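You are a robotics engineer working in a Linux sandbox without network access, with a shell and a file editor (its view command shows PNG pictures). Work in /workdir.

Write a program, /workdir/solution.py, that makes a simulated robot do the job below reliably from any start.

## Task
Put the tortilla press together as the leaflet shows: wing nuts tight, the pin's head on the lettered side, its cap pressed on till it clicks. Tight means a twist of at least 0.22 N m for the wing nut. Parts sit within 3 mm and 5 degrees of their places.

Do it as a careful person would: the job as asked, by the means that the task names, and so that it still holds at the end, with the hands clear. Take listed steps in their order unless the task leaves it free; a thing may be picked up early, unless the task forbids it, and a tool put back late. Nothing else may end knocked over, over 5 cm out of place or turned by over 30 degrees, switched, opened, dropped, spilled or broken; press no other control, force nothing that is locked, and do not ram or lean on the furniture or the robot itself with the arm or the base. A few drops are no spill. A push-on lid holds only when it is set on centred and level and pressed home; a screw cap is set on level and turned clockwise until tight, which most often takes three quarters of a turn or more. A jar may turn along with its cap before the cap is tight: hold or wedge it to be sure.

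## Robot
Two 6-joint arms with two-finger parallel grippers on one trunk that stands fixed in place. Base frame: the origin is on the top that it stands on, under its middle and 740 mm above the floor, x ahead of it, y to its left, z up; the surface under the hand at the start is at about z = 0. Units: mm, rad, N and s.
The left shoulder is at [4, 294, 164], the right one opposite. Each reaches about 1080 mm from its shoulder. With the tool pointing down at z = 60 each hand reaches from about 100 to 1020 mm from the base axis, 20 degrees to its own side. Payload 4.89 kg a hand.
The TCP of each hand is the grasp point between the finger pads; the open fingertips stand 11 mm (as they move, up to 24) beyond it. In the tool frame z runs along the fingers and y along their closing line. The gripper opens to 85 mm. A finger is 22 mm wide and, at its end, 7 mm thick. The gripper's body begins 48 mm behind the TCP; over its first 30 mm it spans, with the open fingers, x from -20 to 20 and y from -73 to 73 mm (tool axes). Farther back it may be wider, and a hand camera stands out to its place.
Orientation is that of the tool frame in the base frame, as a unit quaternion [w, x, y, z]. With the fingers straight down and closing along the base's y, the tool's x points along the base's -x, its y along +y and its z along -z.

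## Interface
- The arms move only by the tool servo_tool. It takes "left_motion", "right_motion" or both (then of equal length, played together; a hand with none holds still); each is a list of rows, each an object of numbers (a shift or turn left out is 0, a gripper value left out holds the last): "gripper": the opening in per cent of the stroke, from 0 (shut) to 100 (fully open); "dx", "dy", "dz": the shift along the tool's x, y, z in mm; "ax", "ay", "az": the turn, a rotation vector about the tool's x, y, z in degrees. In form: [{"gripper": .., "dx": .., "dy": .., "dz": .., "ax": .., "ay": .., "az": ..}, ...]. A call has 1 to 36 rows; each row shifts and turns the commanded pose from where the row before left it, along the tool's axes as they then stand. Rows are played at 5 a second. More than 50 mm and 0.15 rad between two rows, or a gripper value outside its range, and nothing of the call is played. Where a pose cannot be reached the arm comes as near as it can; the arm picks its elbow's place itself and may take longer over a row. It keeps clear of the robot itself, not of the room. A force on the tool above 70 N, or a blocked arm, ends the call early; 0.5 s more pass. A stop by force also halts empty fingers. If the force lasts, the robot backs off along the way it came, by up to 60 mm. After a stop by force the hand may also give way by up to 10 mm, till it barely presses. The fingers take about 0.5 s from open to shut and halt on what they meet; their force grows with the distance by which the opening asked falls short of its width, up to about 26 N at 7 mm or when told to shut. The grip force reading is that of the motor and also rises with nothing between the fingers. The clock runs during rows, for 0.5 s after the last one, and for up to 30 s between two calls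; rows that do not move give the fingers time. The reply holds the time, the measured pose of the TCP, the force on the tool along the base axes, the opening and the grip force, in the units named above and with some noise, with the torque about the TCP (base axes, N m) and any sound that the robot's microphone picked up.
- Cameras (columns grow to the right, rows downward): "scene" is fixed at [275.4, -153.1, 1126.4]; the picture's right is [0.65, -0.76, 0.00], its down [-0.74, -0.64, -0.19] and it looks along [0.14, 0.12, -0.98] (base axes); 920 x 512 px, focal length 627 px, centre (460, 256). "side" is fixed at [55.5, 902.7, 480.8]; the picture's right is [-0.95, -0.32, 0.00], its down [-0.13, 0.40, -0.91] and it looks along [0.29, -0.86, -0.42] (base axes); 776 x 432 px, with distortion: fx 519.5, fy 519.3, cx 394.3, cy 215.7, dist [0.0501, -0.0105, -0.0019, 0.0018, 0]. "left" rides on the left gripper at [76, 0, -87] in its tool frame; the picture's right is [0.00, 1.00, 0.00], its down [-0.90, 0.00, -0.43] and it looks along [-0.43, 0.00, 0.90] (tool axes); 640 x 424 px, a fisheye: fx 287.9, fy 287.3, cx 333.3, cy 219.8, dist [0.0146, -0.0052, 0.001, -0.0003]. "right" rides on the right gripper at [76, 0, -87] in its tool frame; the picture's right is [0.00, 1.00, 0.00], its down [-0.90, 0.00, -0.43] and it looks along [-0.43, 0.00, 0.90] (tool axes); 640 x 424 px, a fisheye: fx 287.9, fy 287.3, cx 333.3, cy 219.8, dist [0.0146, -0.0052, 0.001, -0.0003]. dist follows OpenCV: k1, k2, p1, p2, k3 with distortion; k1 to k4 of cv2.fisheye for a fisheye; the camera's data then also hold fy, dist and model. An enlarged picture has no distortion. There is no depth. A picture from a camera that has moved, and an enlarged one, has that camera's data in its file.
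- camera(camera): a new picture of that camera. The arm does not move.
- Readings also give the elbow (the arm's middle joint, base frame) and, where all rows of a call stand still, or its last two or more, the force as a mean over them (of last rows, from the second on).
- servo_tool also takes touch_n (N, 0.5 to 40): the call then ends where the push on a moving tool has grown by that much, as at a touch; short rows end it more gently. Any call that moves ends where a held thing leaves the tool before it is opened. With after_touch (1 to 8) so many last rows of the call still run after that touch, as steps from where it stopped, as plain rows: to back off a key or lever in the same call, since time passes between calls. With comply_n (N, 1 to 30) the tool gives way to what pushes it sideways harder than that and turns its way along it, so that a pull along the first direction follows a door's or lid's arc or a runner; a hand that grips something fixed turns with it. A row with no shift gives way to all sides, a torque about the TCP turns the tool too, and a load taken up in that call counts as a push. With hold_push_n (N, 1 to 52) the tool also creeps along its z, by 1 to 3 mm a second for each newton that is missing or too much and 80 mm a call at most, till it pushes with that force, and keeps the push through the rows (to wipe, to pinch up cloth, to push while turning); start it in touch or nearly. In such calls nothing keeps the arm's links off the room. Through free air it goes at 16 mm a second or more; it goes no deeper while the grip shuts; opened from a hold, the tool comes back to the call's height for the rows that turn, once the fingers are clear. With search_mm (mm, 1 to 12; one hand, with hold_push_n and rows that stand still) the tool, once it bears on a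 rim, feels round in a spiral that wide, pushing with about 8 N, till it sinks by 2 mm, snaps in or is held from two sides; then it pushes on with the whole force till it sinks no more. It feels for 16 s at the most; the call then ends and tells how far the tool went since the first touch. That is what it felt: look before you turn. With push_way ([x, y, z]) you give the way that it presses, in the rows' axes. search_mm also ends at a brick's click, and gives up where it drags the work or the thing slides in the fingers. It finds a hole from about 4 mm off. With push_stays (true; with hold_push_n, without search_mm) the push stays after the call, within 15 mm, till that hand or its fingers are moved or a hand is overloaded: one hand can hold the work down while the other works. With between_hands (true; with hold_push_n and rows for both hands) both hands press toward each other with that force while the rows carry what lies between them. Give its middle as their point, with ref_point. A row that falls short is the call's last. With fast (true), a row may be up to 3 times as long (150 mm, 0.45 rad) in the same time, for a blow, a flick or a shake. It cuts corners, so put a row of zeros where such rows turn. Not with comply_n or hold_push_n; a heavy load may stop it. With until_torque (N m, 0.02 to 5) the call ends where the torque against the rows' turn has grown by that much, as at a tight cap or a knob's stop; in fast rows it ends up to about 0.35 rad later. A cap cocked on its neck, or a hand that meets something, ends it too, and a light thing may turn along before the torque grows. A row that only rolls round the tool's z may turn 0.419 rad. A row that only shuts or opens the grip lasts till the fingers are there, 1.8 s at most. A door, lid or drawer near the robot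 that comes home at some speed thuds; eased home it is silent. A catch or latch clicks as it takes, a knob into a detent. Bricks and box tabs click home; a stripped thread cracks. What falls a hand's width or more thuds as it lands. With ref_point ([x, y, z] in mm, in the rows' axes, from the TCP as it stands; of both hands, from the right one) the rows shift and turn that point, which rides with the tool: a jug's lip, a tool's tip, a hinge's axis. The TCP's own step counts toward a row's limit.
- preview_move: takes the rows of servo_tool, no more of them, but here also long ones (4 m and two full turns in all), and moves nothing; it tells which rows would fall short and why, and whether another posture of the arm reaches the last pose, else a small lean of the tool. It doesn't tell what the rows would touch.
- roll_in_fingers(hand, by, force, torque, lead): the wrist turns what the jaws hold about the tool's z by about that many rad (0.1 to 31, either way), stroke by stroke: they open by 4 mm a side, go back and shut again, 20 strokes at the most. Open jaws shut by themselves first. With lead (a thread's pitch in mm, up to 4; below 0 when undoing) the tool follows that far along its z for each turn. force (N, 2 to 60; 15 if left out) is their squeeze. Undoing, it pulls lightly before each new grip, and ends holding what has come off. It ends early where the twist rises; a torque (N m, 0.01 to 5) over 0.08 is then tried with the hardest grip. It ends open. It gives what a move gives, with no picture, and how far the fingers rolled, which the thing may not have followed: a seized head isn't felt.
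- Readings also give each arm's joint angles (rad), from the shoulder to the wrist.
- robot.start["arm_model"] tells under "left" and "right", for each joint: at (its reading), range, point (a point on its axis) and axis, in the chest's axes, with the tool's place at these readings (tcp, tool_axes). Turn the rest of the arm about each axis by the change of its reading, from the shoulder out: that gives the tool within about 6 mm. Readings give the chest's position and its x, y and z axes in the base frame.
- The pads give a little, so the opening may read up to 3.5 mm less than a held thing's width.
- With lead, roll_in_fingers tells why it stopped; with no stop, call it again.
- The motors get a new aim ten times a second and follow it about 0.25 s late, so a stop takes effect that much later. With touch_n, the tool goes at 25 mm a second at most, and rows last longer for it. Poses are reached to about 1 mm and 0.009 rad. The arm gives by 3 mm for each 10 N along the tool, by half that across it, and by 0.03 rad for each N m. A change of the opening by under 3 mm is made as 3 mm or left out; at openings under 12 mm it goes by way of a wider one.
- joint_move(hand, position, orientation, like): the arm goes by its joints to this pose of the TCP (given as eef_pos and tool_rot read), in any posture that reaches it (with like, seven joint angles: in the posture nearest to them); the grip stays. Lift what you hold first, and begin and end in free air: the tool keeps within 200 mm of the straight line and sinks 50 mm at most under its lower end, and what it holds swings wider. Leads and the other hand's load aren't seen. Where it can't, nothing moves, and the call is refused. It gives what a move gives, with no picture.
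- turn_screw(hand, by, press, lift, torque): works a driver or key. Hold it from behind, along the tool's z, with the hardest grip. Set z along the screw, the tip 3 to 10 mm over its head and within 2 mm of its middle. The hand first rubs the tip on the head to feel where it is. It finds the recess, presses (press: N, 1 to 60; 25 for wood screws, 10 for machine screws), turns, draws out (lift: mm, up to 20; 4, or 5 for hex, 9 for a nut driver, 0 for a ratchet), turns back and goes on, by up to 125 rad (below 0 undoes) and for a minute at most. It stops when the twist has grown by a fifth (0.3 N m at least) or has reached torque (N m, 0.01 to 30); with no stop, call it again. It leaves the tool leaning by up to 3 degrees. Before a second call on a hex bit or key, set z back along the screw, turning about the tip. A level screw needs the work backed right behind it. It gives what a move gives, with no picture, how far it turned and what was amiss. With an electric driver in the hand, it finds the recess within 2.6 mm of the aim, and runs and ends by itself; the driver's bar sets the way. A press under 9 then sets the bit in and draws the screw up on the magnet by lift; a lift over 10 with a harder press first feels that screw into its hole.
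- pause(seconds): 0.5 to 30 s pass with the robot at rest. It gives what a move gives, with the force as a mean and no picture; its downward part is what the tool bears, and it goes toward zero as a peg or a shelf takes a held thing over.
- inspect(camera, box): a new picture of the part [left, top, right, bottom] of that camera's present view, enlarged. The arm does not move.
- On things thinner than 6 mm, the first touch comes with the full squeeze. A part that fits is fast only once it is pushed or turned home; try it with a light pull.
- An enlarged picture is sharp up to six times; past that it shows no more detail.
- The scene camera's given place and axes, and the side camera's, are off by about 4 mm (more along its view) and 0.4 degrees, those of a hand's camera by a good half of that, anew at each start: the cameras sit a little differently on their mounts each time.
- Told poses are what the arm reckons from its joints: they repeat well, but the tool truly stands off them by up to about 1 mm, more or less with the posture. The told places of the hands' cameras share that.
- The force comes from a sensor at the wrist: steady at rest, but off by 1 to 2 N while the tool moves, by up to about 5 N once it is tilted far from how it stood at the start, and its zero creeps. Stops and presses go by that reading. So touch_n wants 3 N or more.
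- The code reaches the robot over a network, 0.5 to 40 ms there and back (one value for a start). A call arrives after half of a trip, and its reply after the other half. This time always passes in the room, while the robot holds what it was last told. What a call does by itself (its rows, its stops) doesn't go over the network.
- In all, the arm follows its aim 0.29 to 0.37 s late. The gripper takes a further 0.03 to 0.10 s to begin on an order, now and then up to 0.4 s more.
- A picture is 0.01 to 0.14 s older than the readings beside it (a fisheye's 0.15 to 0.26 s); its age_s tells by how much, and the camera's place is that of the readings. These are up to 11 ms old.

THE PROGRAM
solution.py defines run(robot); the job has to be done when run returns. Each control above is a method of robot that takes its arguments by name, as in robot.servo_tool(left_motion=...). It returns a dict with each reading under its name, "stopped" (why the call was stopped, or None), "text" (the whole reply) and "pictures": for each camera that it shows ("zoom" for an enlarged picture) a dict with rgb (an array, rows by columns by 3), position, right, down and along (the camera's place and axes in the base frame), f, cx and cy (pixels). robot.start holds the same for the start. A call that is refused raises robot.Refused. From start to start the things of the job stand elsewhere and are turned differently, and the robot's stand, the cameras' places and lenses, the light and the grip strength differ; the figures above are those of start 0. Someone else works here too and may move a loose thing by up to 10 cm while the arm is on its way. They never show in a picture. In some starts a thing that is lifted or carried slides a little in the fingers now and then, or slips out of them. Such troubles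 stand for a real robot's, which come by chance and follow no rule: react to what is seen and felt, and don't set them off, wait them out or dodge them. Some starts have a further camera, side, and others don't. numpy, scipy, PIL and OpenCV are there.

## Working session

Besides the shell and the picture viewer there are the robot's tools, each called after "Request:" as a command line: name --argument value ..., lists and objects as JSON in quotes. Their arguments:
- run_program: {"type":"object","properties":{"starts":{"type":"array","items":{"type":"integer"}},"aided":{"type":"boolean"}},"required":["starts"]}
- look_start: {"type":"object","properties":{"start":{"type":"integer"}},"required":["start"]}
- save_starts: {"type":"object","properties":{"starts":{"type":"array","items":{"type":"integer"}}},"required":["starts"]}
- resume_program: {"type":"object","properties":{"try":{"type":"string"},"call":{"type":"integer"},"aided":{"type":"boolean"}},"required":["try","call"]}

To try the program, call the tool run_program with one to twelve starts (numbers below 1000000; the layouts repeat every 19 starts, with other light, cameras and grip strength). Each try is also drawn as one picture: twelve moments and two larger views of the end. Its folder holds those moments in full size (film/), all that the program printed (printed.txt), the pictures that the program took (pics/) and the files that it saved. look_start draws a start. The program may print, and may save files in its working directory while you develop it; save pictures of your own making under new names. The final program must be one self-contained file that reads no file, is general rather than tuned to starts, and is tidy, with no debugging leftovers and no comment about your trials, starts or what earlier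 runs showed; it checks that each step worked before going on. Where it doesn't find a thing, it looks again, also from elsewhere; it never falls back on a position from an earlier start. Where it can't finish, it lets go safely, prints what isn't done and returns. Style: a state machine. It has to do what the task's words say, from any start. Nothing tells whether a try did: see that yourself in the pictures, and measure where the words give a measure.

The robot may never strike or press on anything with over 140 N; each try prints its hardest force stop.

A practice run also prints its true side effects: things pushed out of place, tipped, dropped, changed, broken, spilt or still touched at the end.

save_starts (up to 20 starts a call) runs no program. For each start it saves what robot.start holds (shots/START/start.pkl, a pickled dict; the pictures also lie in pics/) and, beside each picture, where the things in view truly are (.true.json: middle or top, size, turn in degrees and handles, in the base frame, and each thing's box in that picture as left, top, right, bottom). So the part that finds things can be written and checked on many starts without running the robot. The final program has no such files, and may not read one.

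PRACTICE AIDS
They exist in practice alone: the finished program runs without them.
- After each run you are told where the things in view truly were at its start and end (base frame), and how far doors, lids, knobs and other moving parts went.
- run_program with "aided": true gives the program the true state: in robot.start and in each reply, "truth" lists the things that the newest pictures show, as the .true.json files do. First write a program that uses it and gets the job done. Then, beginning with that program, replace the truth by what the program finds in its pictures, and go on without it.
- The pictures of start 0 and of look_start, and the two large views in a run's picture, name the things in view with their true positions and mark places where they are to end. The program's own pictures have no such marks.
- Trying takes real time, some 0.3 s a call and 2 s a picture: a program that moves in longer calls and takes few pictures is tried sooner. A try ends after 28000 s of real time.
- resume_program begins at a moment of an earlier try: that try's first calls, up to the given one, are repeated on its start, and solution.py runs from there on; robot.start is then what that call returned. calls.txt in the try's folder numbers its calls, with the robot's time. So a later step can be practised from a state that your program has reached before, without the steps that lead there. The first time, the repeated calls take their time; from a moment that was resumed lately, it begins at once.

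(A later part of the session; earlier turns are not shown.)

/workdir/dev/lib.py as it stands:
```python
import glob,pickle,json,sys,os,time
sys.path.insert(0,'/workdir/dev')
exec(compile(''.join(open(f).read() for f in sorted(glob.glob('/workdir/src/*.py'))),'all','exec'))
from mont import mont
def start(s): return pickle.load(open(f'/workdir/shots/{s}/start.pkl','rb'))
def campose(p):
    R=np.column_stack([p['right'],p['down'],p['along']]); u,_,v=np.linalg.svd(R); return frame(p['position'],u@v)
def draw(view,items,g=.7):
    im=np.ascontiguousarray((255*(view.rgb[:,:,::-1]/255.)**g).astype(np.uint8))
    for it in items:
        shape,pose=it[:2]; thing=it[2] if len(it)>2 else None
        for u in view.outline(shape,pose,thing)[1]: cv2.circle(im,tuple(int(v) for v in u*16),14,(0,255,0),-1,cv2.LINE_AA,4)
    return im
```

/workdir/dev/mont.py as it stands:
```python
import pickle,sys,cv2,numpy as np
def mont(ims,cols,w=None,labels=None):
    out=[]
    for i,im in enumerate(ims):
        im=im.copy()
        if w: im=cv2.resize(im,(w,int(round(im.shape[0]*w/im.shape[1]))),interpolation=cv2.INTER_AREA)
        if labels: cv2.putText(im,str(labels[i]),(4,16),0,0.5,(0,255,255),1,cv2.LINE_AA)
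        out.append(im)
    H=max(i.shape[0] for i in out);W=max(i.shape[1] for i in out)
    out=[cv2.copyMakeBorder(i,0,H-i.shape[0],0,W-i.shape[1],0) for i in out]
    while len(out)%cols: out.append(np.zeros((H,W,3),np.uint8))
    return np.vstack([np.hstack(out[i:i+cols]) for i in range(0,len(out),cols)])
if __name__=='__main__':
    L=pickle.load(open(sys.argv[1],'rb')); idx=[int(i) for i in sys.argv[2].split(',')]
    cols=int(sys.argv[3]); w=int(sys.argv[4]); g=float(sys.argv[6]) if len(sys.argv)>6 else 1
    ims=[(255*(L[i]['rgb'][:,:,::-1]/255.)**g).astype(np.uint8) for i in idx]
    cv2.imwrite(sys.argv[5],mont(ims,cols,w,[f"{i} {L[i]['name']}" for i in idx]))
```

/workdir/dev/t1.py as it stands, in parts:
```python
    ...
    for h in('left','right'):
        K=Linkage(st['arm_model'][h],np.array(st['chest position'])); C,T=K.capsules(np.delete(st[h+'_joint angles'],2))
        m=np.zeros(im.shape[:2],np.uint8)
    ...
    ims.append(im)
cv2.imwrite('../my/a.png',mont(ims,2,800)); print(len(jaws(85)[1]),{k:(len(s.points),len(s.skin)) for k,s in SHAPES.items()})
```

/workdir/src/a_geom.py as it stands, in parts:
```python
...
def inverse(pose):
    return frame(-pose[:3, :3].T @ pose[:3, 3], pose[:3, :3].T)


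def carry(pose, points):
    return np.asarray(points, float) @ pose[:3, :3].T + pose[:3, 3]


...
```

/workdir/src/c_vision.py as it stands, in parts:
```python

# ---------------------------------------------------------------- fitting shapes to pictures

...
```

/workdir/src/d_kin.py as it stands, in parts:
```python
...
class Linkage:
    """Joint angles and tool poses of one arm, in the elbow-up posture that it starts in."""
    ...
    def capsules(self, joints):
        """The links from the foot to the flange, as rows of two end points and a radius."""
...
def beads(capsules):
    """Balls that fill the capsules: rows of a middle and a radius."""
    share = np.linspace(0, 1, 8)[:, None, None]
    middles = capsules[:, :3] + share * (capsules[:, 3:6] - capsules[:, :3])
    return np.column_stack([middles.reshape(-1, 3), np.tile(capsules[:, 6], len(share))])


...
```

View /workdir/my/sc_a.png

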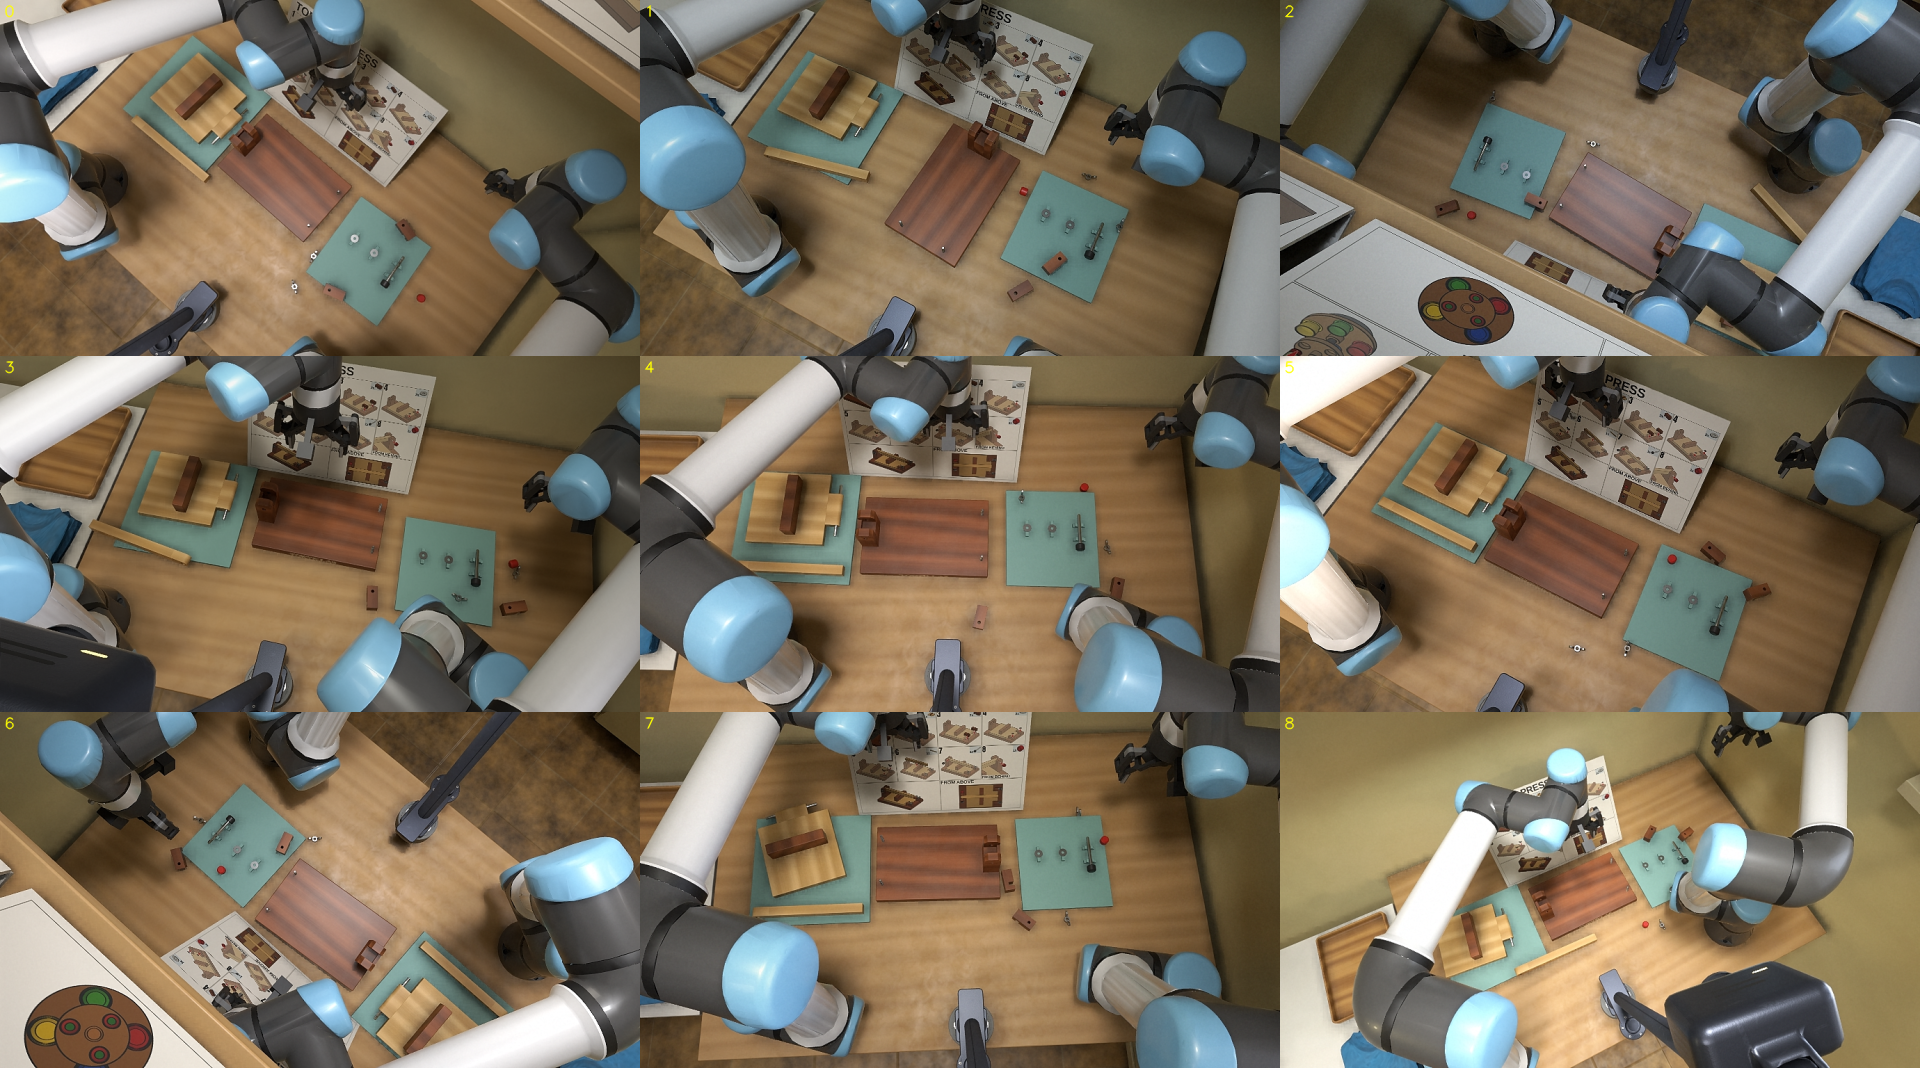

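View /workdir/my/sc_b.png

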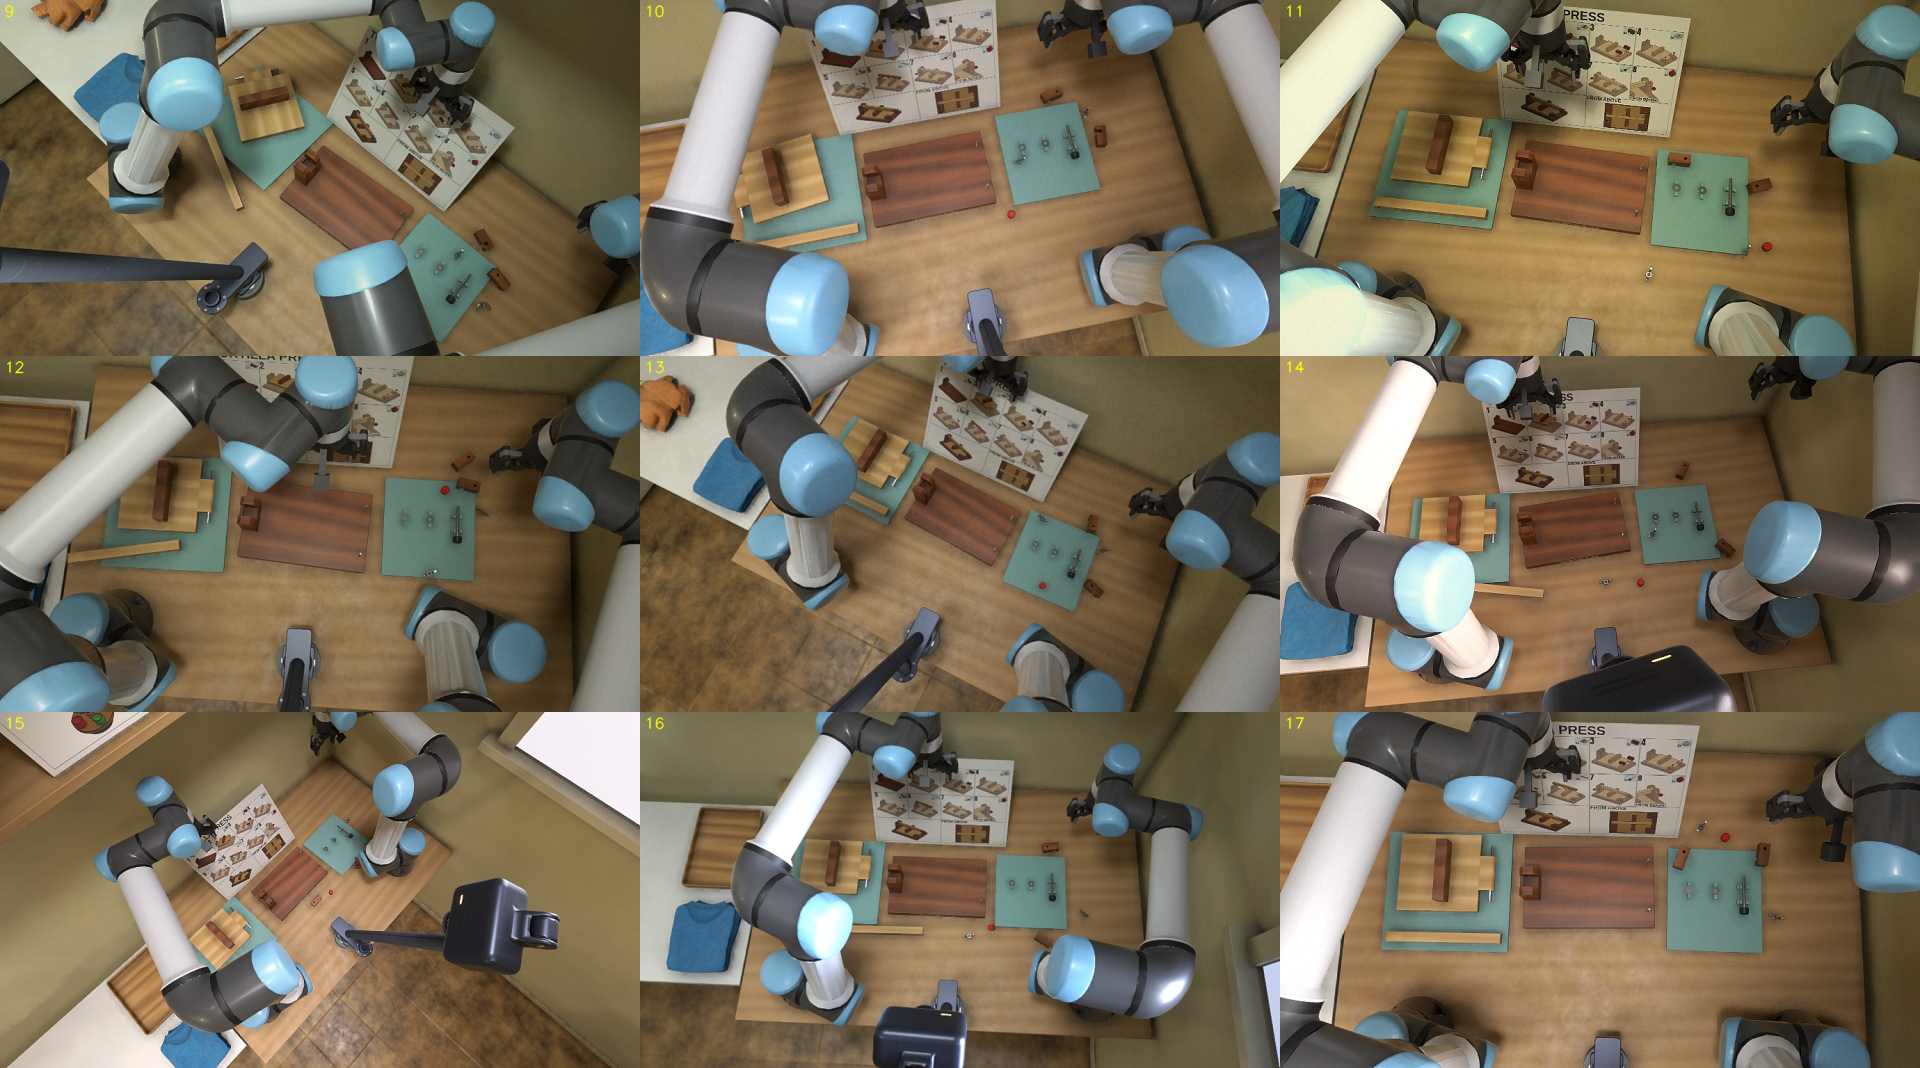

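```bash
cd /workdir; cat > dev/truth.py <<'E'
import json,glob
def things(s):
    d={}
    for f in glob.glob(f'/workdir/shots/{s}/pics/*.true.json'):
        for e in json.load(open(f))['things']: d[(e['name'],tuple(e['centre']))]=e
    return [e for k,e in sorted(d.items())]
if __name__=='__main__':
  for s in range(19):
    print(s,' '.join(f"{e['name'].split()[-1] if 'board' not in e['name'] else e['name'][:3]}({','.join(str(int(v)) for v in e['centre'])})y{int(e['yaw'])}"+(f"t{e['tilt']}" if e['tilt'] and 'pin'!=e['name'][-3:] else '') for e in things(s) if e['name']!='washer'))
E
python3 dev/truth.py
```

```text
0 block(246,-227,22)y107 block(479,-267,22)y74 fit(364,-244,11)y-86 pin(379,-308,21)y-86 cap(374,-402,9)y-112 base(386,58,56)y-91 leaflet(628,52,133)y-89 lever(248,334,22)y-89 plate(398,358,38)y-93 nut(192,-144,10)y58 nut(279,-132,10)y-170
1 block(212,-200,12)y147 block(299,-243,22)y-25 fit(378,-240,11)y-90 pin(389,-305,21)y-90 cap(427,-112,10)y-177t89 pla(391,415,5)y-89 base(350,34,56)y175 leaflet(631,93,133)y-90 lever(261,358,22)y-78 plate(431,416,38)y-89 nut(446,-343,20)y-179 nut(532,-235,10)y102
2 block(431,-132,22)y91 block(541,-325,12)y-45 fit(367,-245,11)y-86 pin(383,-309,21)y-86 cap(531,-263,9)y71 pla(389,395,5)y-89 base(371,70,56)y-95 leaflet(631,74,133)y-89 lever(215,462,19)y-114t6 plate(429,396,38)y-89 nut(236,-69,10)y102 nut(240,-357,11)y6t9
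3 block(235,-182,12)y9 block(279,-500,12)y110 fit(343,-343,11)y-88 pin(356,-408,21)y-88 cap(388,-495,10)y-153t90 base(398,-29,56)y-90 leaflet(618,-16,133)y-89 lever(253,381,22)y81 plate(418,307,38)y-89 nut(275,-375,20)y-103 nut(366,-504,10)y-16
4 block(132,-70,12)y168 block(204,-387,12)y-14 fit(328,-240,11)y-90 pin(339,-305,21)y-90 cap(460,-325,9)y-140 base(321,64,56)y-90 leaflet(572,50,133)y-91 lever(234,383,22)y-91 plate(384,380,38)y-91 nut(306,-373,10)y12 nut(426,-168,20)y-3
5 block(478,-368,18)y-45t14 block(520,-246,12)y72 fit(377,-250,11)y-86 pin(393,-314,21)y-86 cap(462,-169,19)y106 pla(387,375,5)y-89 base(363,63,56)y-90 leaflet(626,52,133)y-90 lever(277,374,22)y-89 plate(427,376,38)y-89 nut(188,-71,10)y106 nut(237,-166,12)y16t23
6 block(261,-216,22)y17 block(465,-393,18)y55t14 fit(331,-297,11)y-91 pin(342,-362,21)y-91 cap(416,-292,19)y167 base(345,-5,56)y-85 leaflet(570,10,133)y-91 lever(228,338,22)y-90 plate(377,337,38)y-90 nut(200,-168,10)y-47 nut(356,-423,10)y-72t3
7 block(236,-138,12)y-131 block(335,-107,12)y7t90 fit(381,-247,11)y-90 pin(393,-312,21)y-90 cap(429,-354,19)y-137 pla(388,375,5)y-90 base(389,63,56)y89 leaflet(623,50,133)y-90 lever(278,375,22)y-90 plate(444,403,38)y15 nut(235,-243,10)y7 nut(511,-299,14)y2t53
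8 block(391,-461,19)y107t16 block(445,-349,22)y-54 fit(328,-340,11)y-90 pin(340,-405,21)y-90 cap(169,-184,9)y-71 pla(338,275,5)y-90 base(346,-47,56)y-89 leaflet(573,-50,133)y-90 lever(201,105,20)y-91t4 plate(358,309,38)y-95 nut(145,-230,10)y1 nut(237,-317,20)y-48
9 block(422,-463,19)y84t15 block(482,-380,12)y66t90 fit(328,-340,11)y-90 pin(339,-405,21)y-90 cap(254,-321,19)y-105 base(319,-56,56)y-85 leaflet(573,-50,133)y-90 lever(172,258,19)y-114t7 plate(389,317,38)y58 nut(347,-477,6)y133t114 nut(405,-354,20)y-2
10 block(392,-384,12)y171t90 block(526,-288,12)y-78 fit(378,-240,11)y-90 pin(389,-305,21)y-90 cap(238,-118,9)y-36 base(364,64,56)y-89 leaflet(619,59,133)y-90 lever(271,382,22)y-90 plate(428,432,38)y98 nut(365,-166,20)y101 nut(462,-365,10)y150
11 block(424,-373,18)y113t12 block(468,-182,22)y-90 fit(378,-240,11)y-90 pin(390,-305,21)y-90 cap(283,-393,9)y58 base(378,42,56)y-92 leaflet(629,54,133)y-90 lever(283,378,22)y-90 plate(432,379,38)y-90 nut(190,-132,10)y166 nut(264,-343,20)y155
12 block(437,-378,22)y-101 block(500,-368,12)y-50 fit(328,-290,11)y-90 pin(340,-355,21)y-90 cap(422,-324,19)y160 base(313,5,56)y-94 leaflet(567,17,133)y-89 lever(221,425,22)y-79 plate(367,340,38)y-89 nut(218,-291,20)y-68 nut(377,-416,10)y-128
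13 block(332,-379,17)y74t12 block(512,-309,17)y-169t12 fit(364,-241,11)y-88 pin(377,-306,21)y-88 cap(277,-245,19)y-21 base(370,52,56)y-94 leaflet(618,59,133)y-91 lever(278,390,22)y-91 plate(428,388,38)y-91 nut(455,-369,10)y-69 nut(463,-169,20)y-104
14 block(283,-363,19)y45t15 block(551,-287,12)y-33 fit(378,-240,11)y-90 pin(389,-305,21)y-90 cap(206,-113,9)y-72 base(382,62,56)y-85 leaflet(614,65,133)y-91 lever(219,284,18)y-100t11 plate(423,394,38)y-91 nut(216,-17,10)y95 nut(346,-165,20)y-45
15 block(186,-283,18)y136t14 block(201,-25,12)y94 fit(321,-294,11)y-87 pin(336,-359,21)y-87 cap(181,-99,9)y-30 base(343,-4,56)y-89 leaflet(581,31,133)y-89 lever(209,417,22)y-81 plate(379,353,38)y-89 nut(213,-372,20)y-25 nut(368,-417,11)y-88t8
16 block(221,-278,12)y59t90 block(528,-304,12)y100 fit(378,-240,11)y-90 pin(390,-305,21)y-90 cap(253,-120,13)y130t35 base(378,50,56)y-90 leaflet(623,50,133)y-90 lever(229,218,12)y-89 plate(428,376,38)y-90 nut(224,-53,10)y-77 nut(310,-404,10)y51
17 block(472,-160,22)y-19 block(485,-349,22)y-9 fit(378,-240,11)y-90 pin(390,-305,21)y-90 cap(528,-266,9)y-163 pla(378,379,5)y-89 base(396,52,56)y-88 leaflet(618,58,133)y-89 lever(268,378,22)y-89 plate(418,380,38)y-89 nut(342,-381,10)y-105 nut(552,-209,10)y136
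18 block(230,-216,12)y91 block(496,-256,22)y14 fit(378,-240,11)y-90 pin(390,-305,21)y-90 cap(460,-383,9)y177 base(395,61,56)y-88 leaflet(627,56,133)y-92 lever(214,162,12)y-92 plate(429,413,38)y-6 nut(210,-152,10)y103 nut(244,-88,10)y83
```

```bash
cd /workdir; cat >> dev/lib.py <<'E'
from truth import things
def ortho_p(p,x0=-200,x1=850,y0=-850,y1=750,res=3,z=0):
    xs=np.arange(x1,x0,-res);ys=np.arange(y1,y0,-res)
    P=np.stack(np.broadcast_arrays(xs[:,None],ys[None,:],z),-1).astype(float)
    c=carry(inverse(campose(p)),P.reshape(-1,3))
    if p.get('model','')=='fisheye' or (p.get('dist') is not None and len(p['dist'])==4):
        r=np.hypot(c[:,0],c[:,1]);th=np.arctan2(r,c[:,2]);k=p['dist']
        td=th*(1+k[0]*th**2+k[1]*th**4+k[2]*th**6+k[3]*th**8)
        u=c[:,:2]*(td/np.maximum(r,1e-9))[:,None]*(p['f'],p['fy'])+(p['cx'],p['cy'])
    else: u=c[:,:2]/np.maximum(c[:,2:],1)*p['f']+(p['cx'],p['cy'])
    u=(u-.5).reshape(len(xs),len(ys),2).astype(np.float32)
    return cv2.remap(np.ascontiguousarray(p['rgb'][:,:,::-1]),u[...,0],u[...,1],cv2.INTER_LINEAR)
E
python3 - <<'E'
import sys; sys.path.insert(0,'dev')
from lib import *
ims=[]
for s in range(19):
    st=start(s)
    L=Linkage(st['arm_model']['right'],np.array(st['chest position']))
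    c,_=L.capsules(np.delete(st['right_joint angles'],2)); b=beads(c)
    print(s,'min y',(b[:,1]-b[:,3]).min().round(),'max x',(b[:,0]+b[:,3]).max().round(), [e['centre'] for e in things(s) if 'fit' in e['name']])
    if s in (0,1,2,3,4,8,10,12,16):
        im=ortho_p(st['pictures']['scene']); im=(255*(im/255.)**.7).astype(np.uint8)
        for y in(-600,-700): cv2.line(im,((750-y)//3,0),((750-y)//3,12),(0,0,255),1); cv2.line(im,((750-y)//3,120),((750-y)//3,130),(0,0,255),1)
        for x in(700,750): cv2.line(im,(100,(850-x)//3),(112,(850-x)//3),(0,0,255),1);cv2.line(im,(400,(850-x)//3),(412,(850-x)//3),(0,0,255),1)
        cv2.putText(im,str(s),(5,20),0,.7,(0,255,255),2);ims.append(im)
cv2.imwrite('my/a.png',mont(ims,3))
print({k:v for k,v in st['pictures']['right'].items() if k!='rgb'})
E
```

```text
0 min y -531.0 max x 655.0 [[364.0, -244.0, 11.0]]
1 min y -488.0 max x 534.0 [[378.0, -240.0, 11.0]]
2 min y -536.0 max x 719.0 [[367.0, -245.0, 11.0]]
3 min y -569.0 max x 418.0 [[343.0, -343.0, 11.0]]
4 min y -563.0 max x 481.0 [[328.0, -240.0, 11.0]]
5 min y -498.0 max x 633.0 [[377.0, -250.0, 11.0]]
6 min y -527.0 max x 457.0 [[331.0, -297.0, 11.0]]
7 min y -509.0 max x 483.0 [[381.0, -247.0, 11.0]]
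8 min y -650.0 max x 485.0 [[328.0, -340.0, 11.0]]
9 min y -632.0 max x 538.0 [[328.0, -340.0, 11.0]]
10 min y -488.0 max x 540.0 [[378.0, -240.0, 11.0]]
11 min y -520.0 max x 469.0 [[378.0, -240.0, 11.0]]
12 min y -537.0 max x 439.0 [[328.0, -290.0, 11.0]]
13 min y -518.0 max x 473.0 [[364.0, -241.0, 11.0]]
14 min y -582.0 max x 581.0 [[378.0, -240.0, 11.0]]
15 min y -614.0 max x 626.0 [[321.0, -294.0, 11.0]]
16 min y -527.0 max x 539.0 [[378.0, -240.0, 11.0]]
17 min y -488.0 max x 515.0 [[378.0, -240.0, 11.0]]
18 min y -528.0 max x 581.0 [[378.0, -240.0, 11.0]]
{'position': array([ 462.2, -366.4,  428.8]), 'right': array([3.e-04, 1.e+00, 6.e-04]), 'down': array([ 9.028e-01, -5.000e-04,  4.300e-01]), 'along': array([ 4.300e-01,  4.000e-04, -9.028e-01]), 'f': 287.9, 'cx': 333.3, 'cy': 219.8, 'fy': 287.3, 'dist': array([ 0.0146, -0.0052,  0.001 , -0.0003]), 'model': 'fisheye', 'age_s': 0.187}
```

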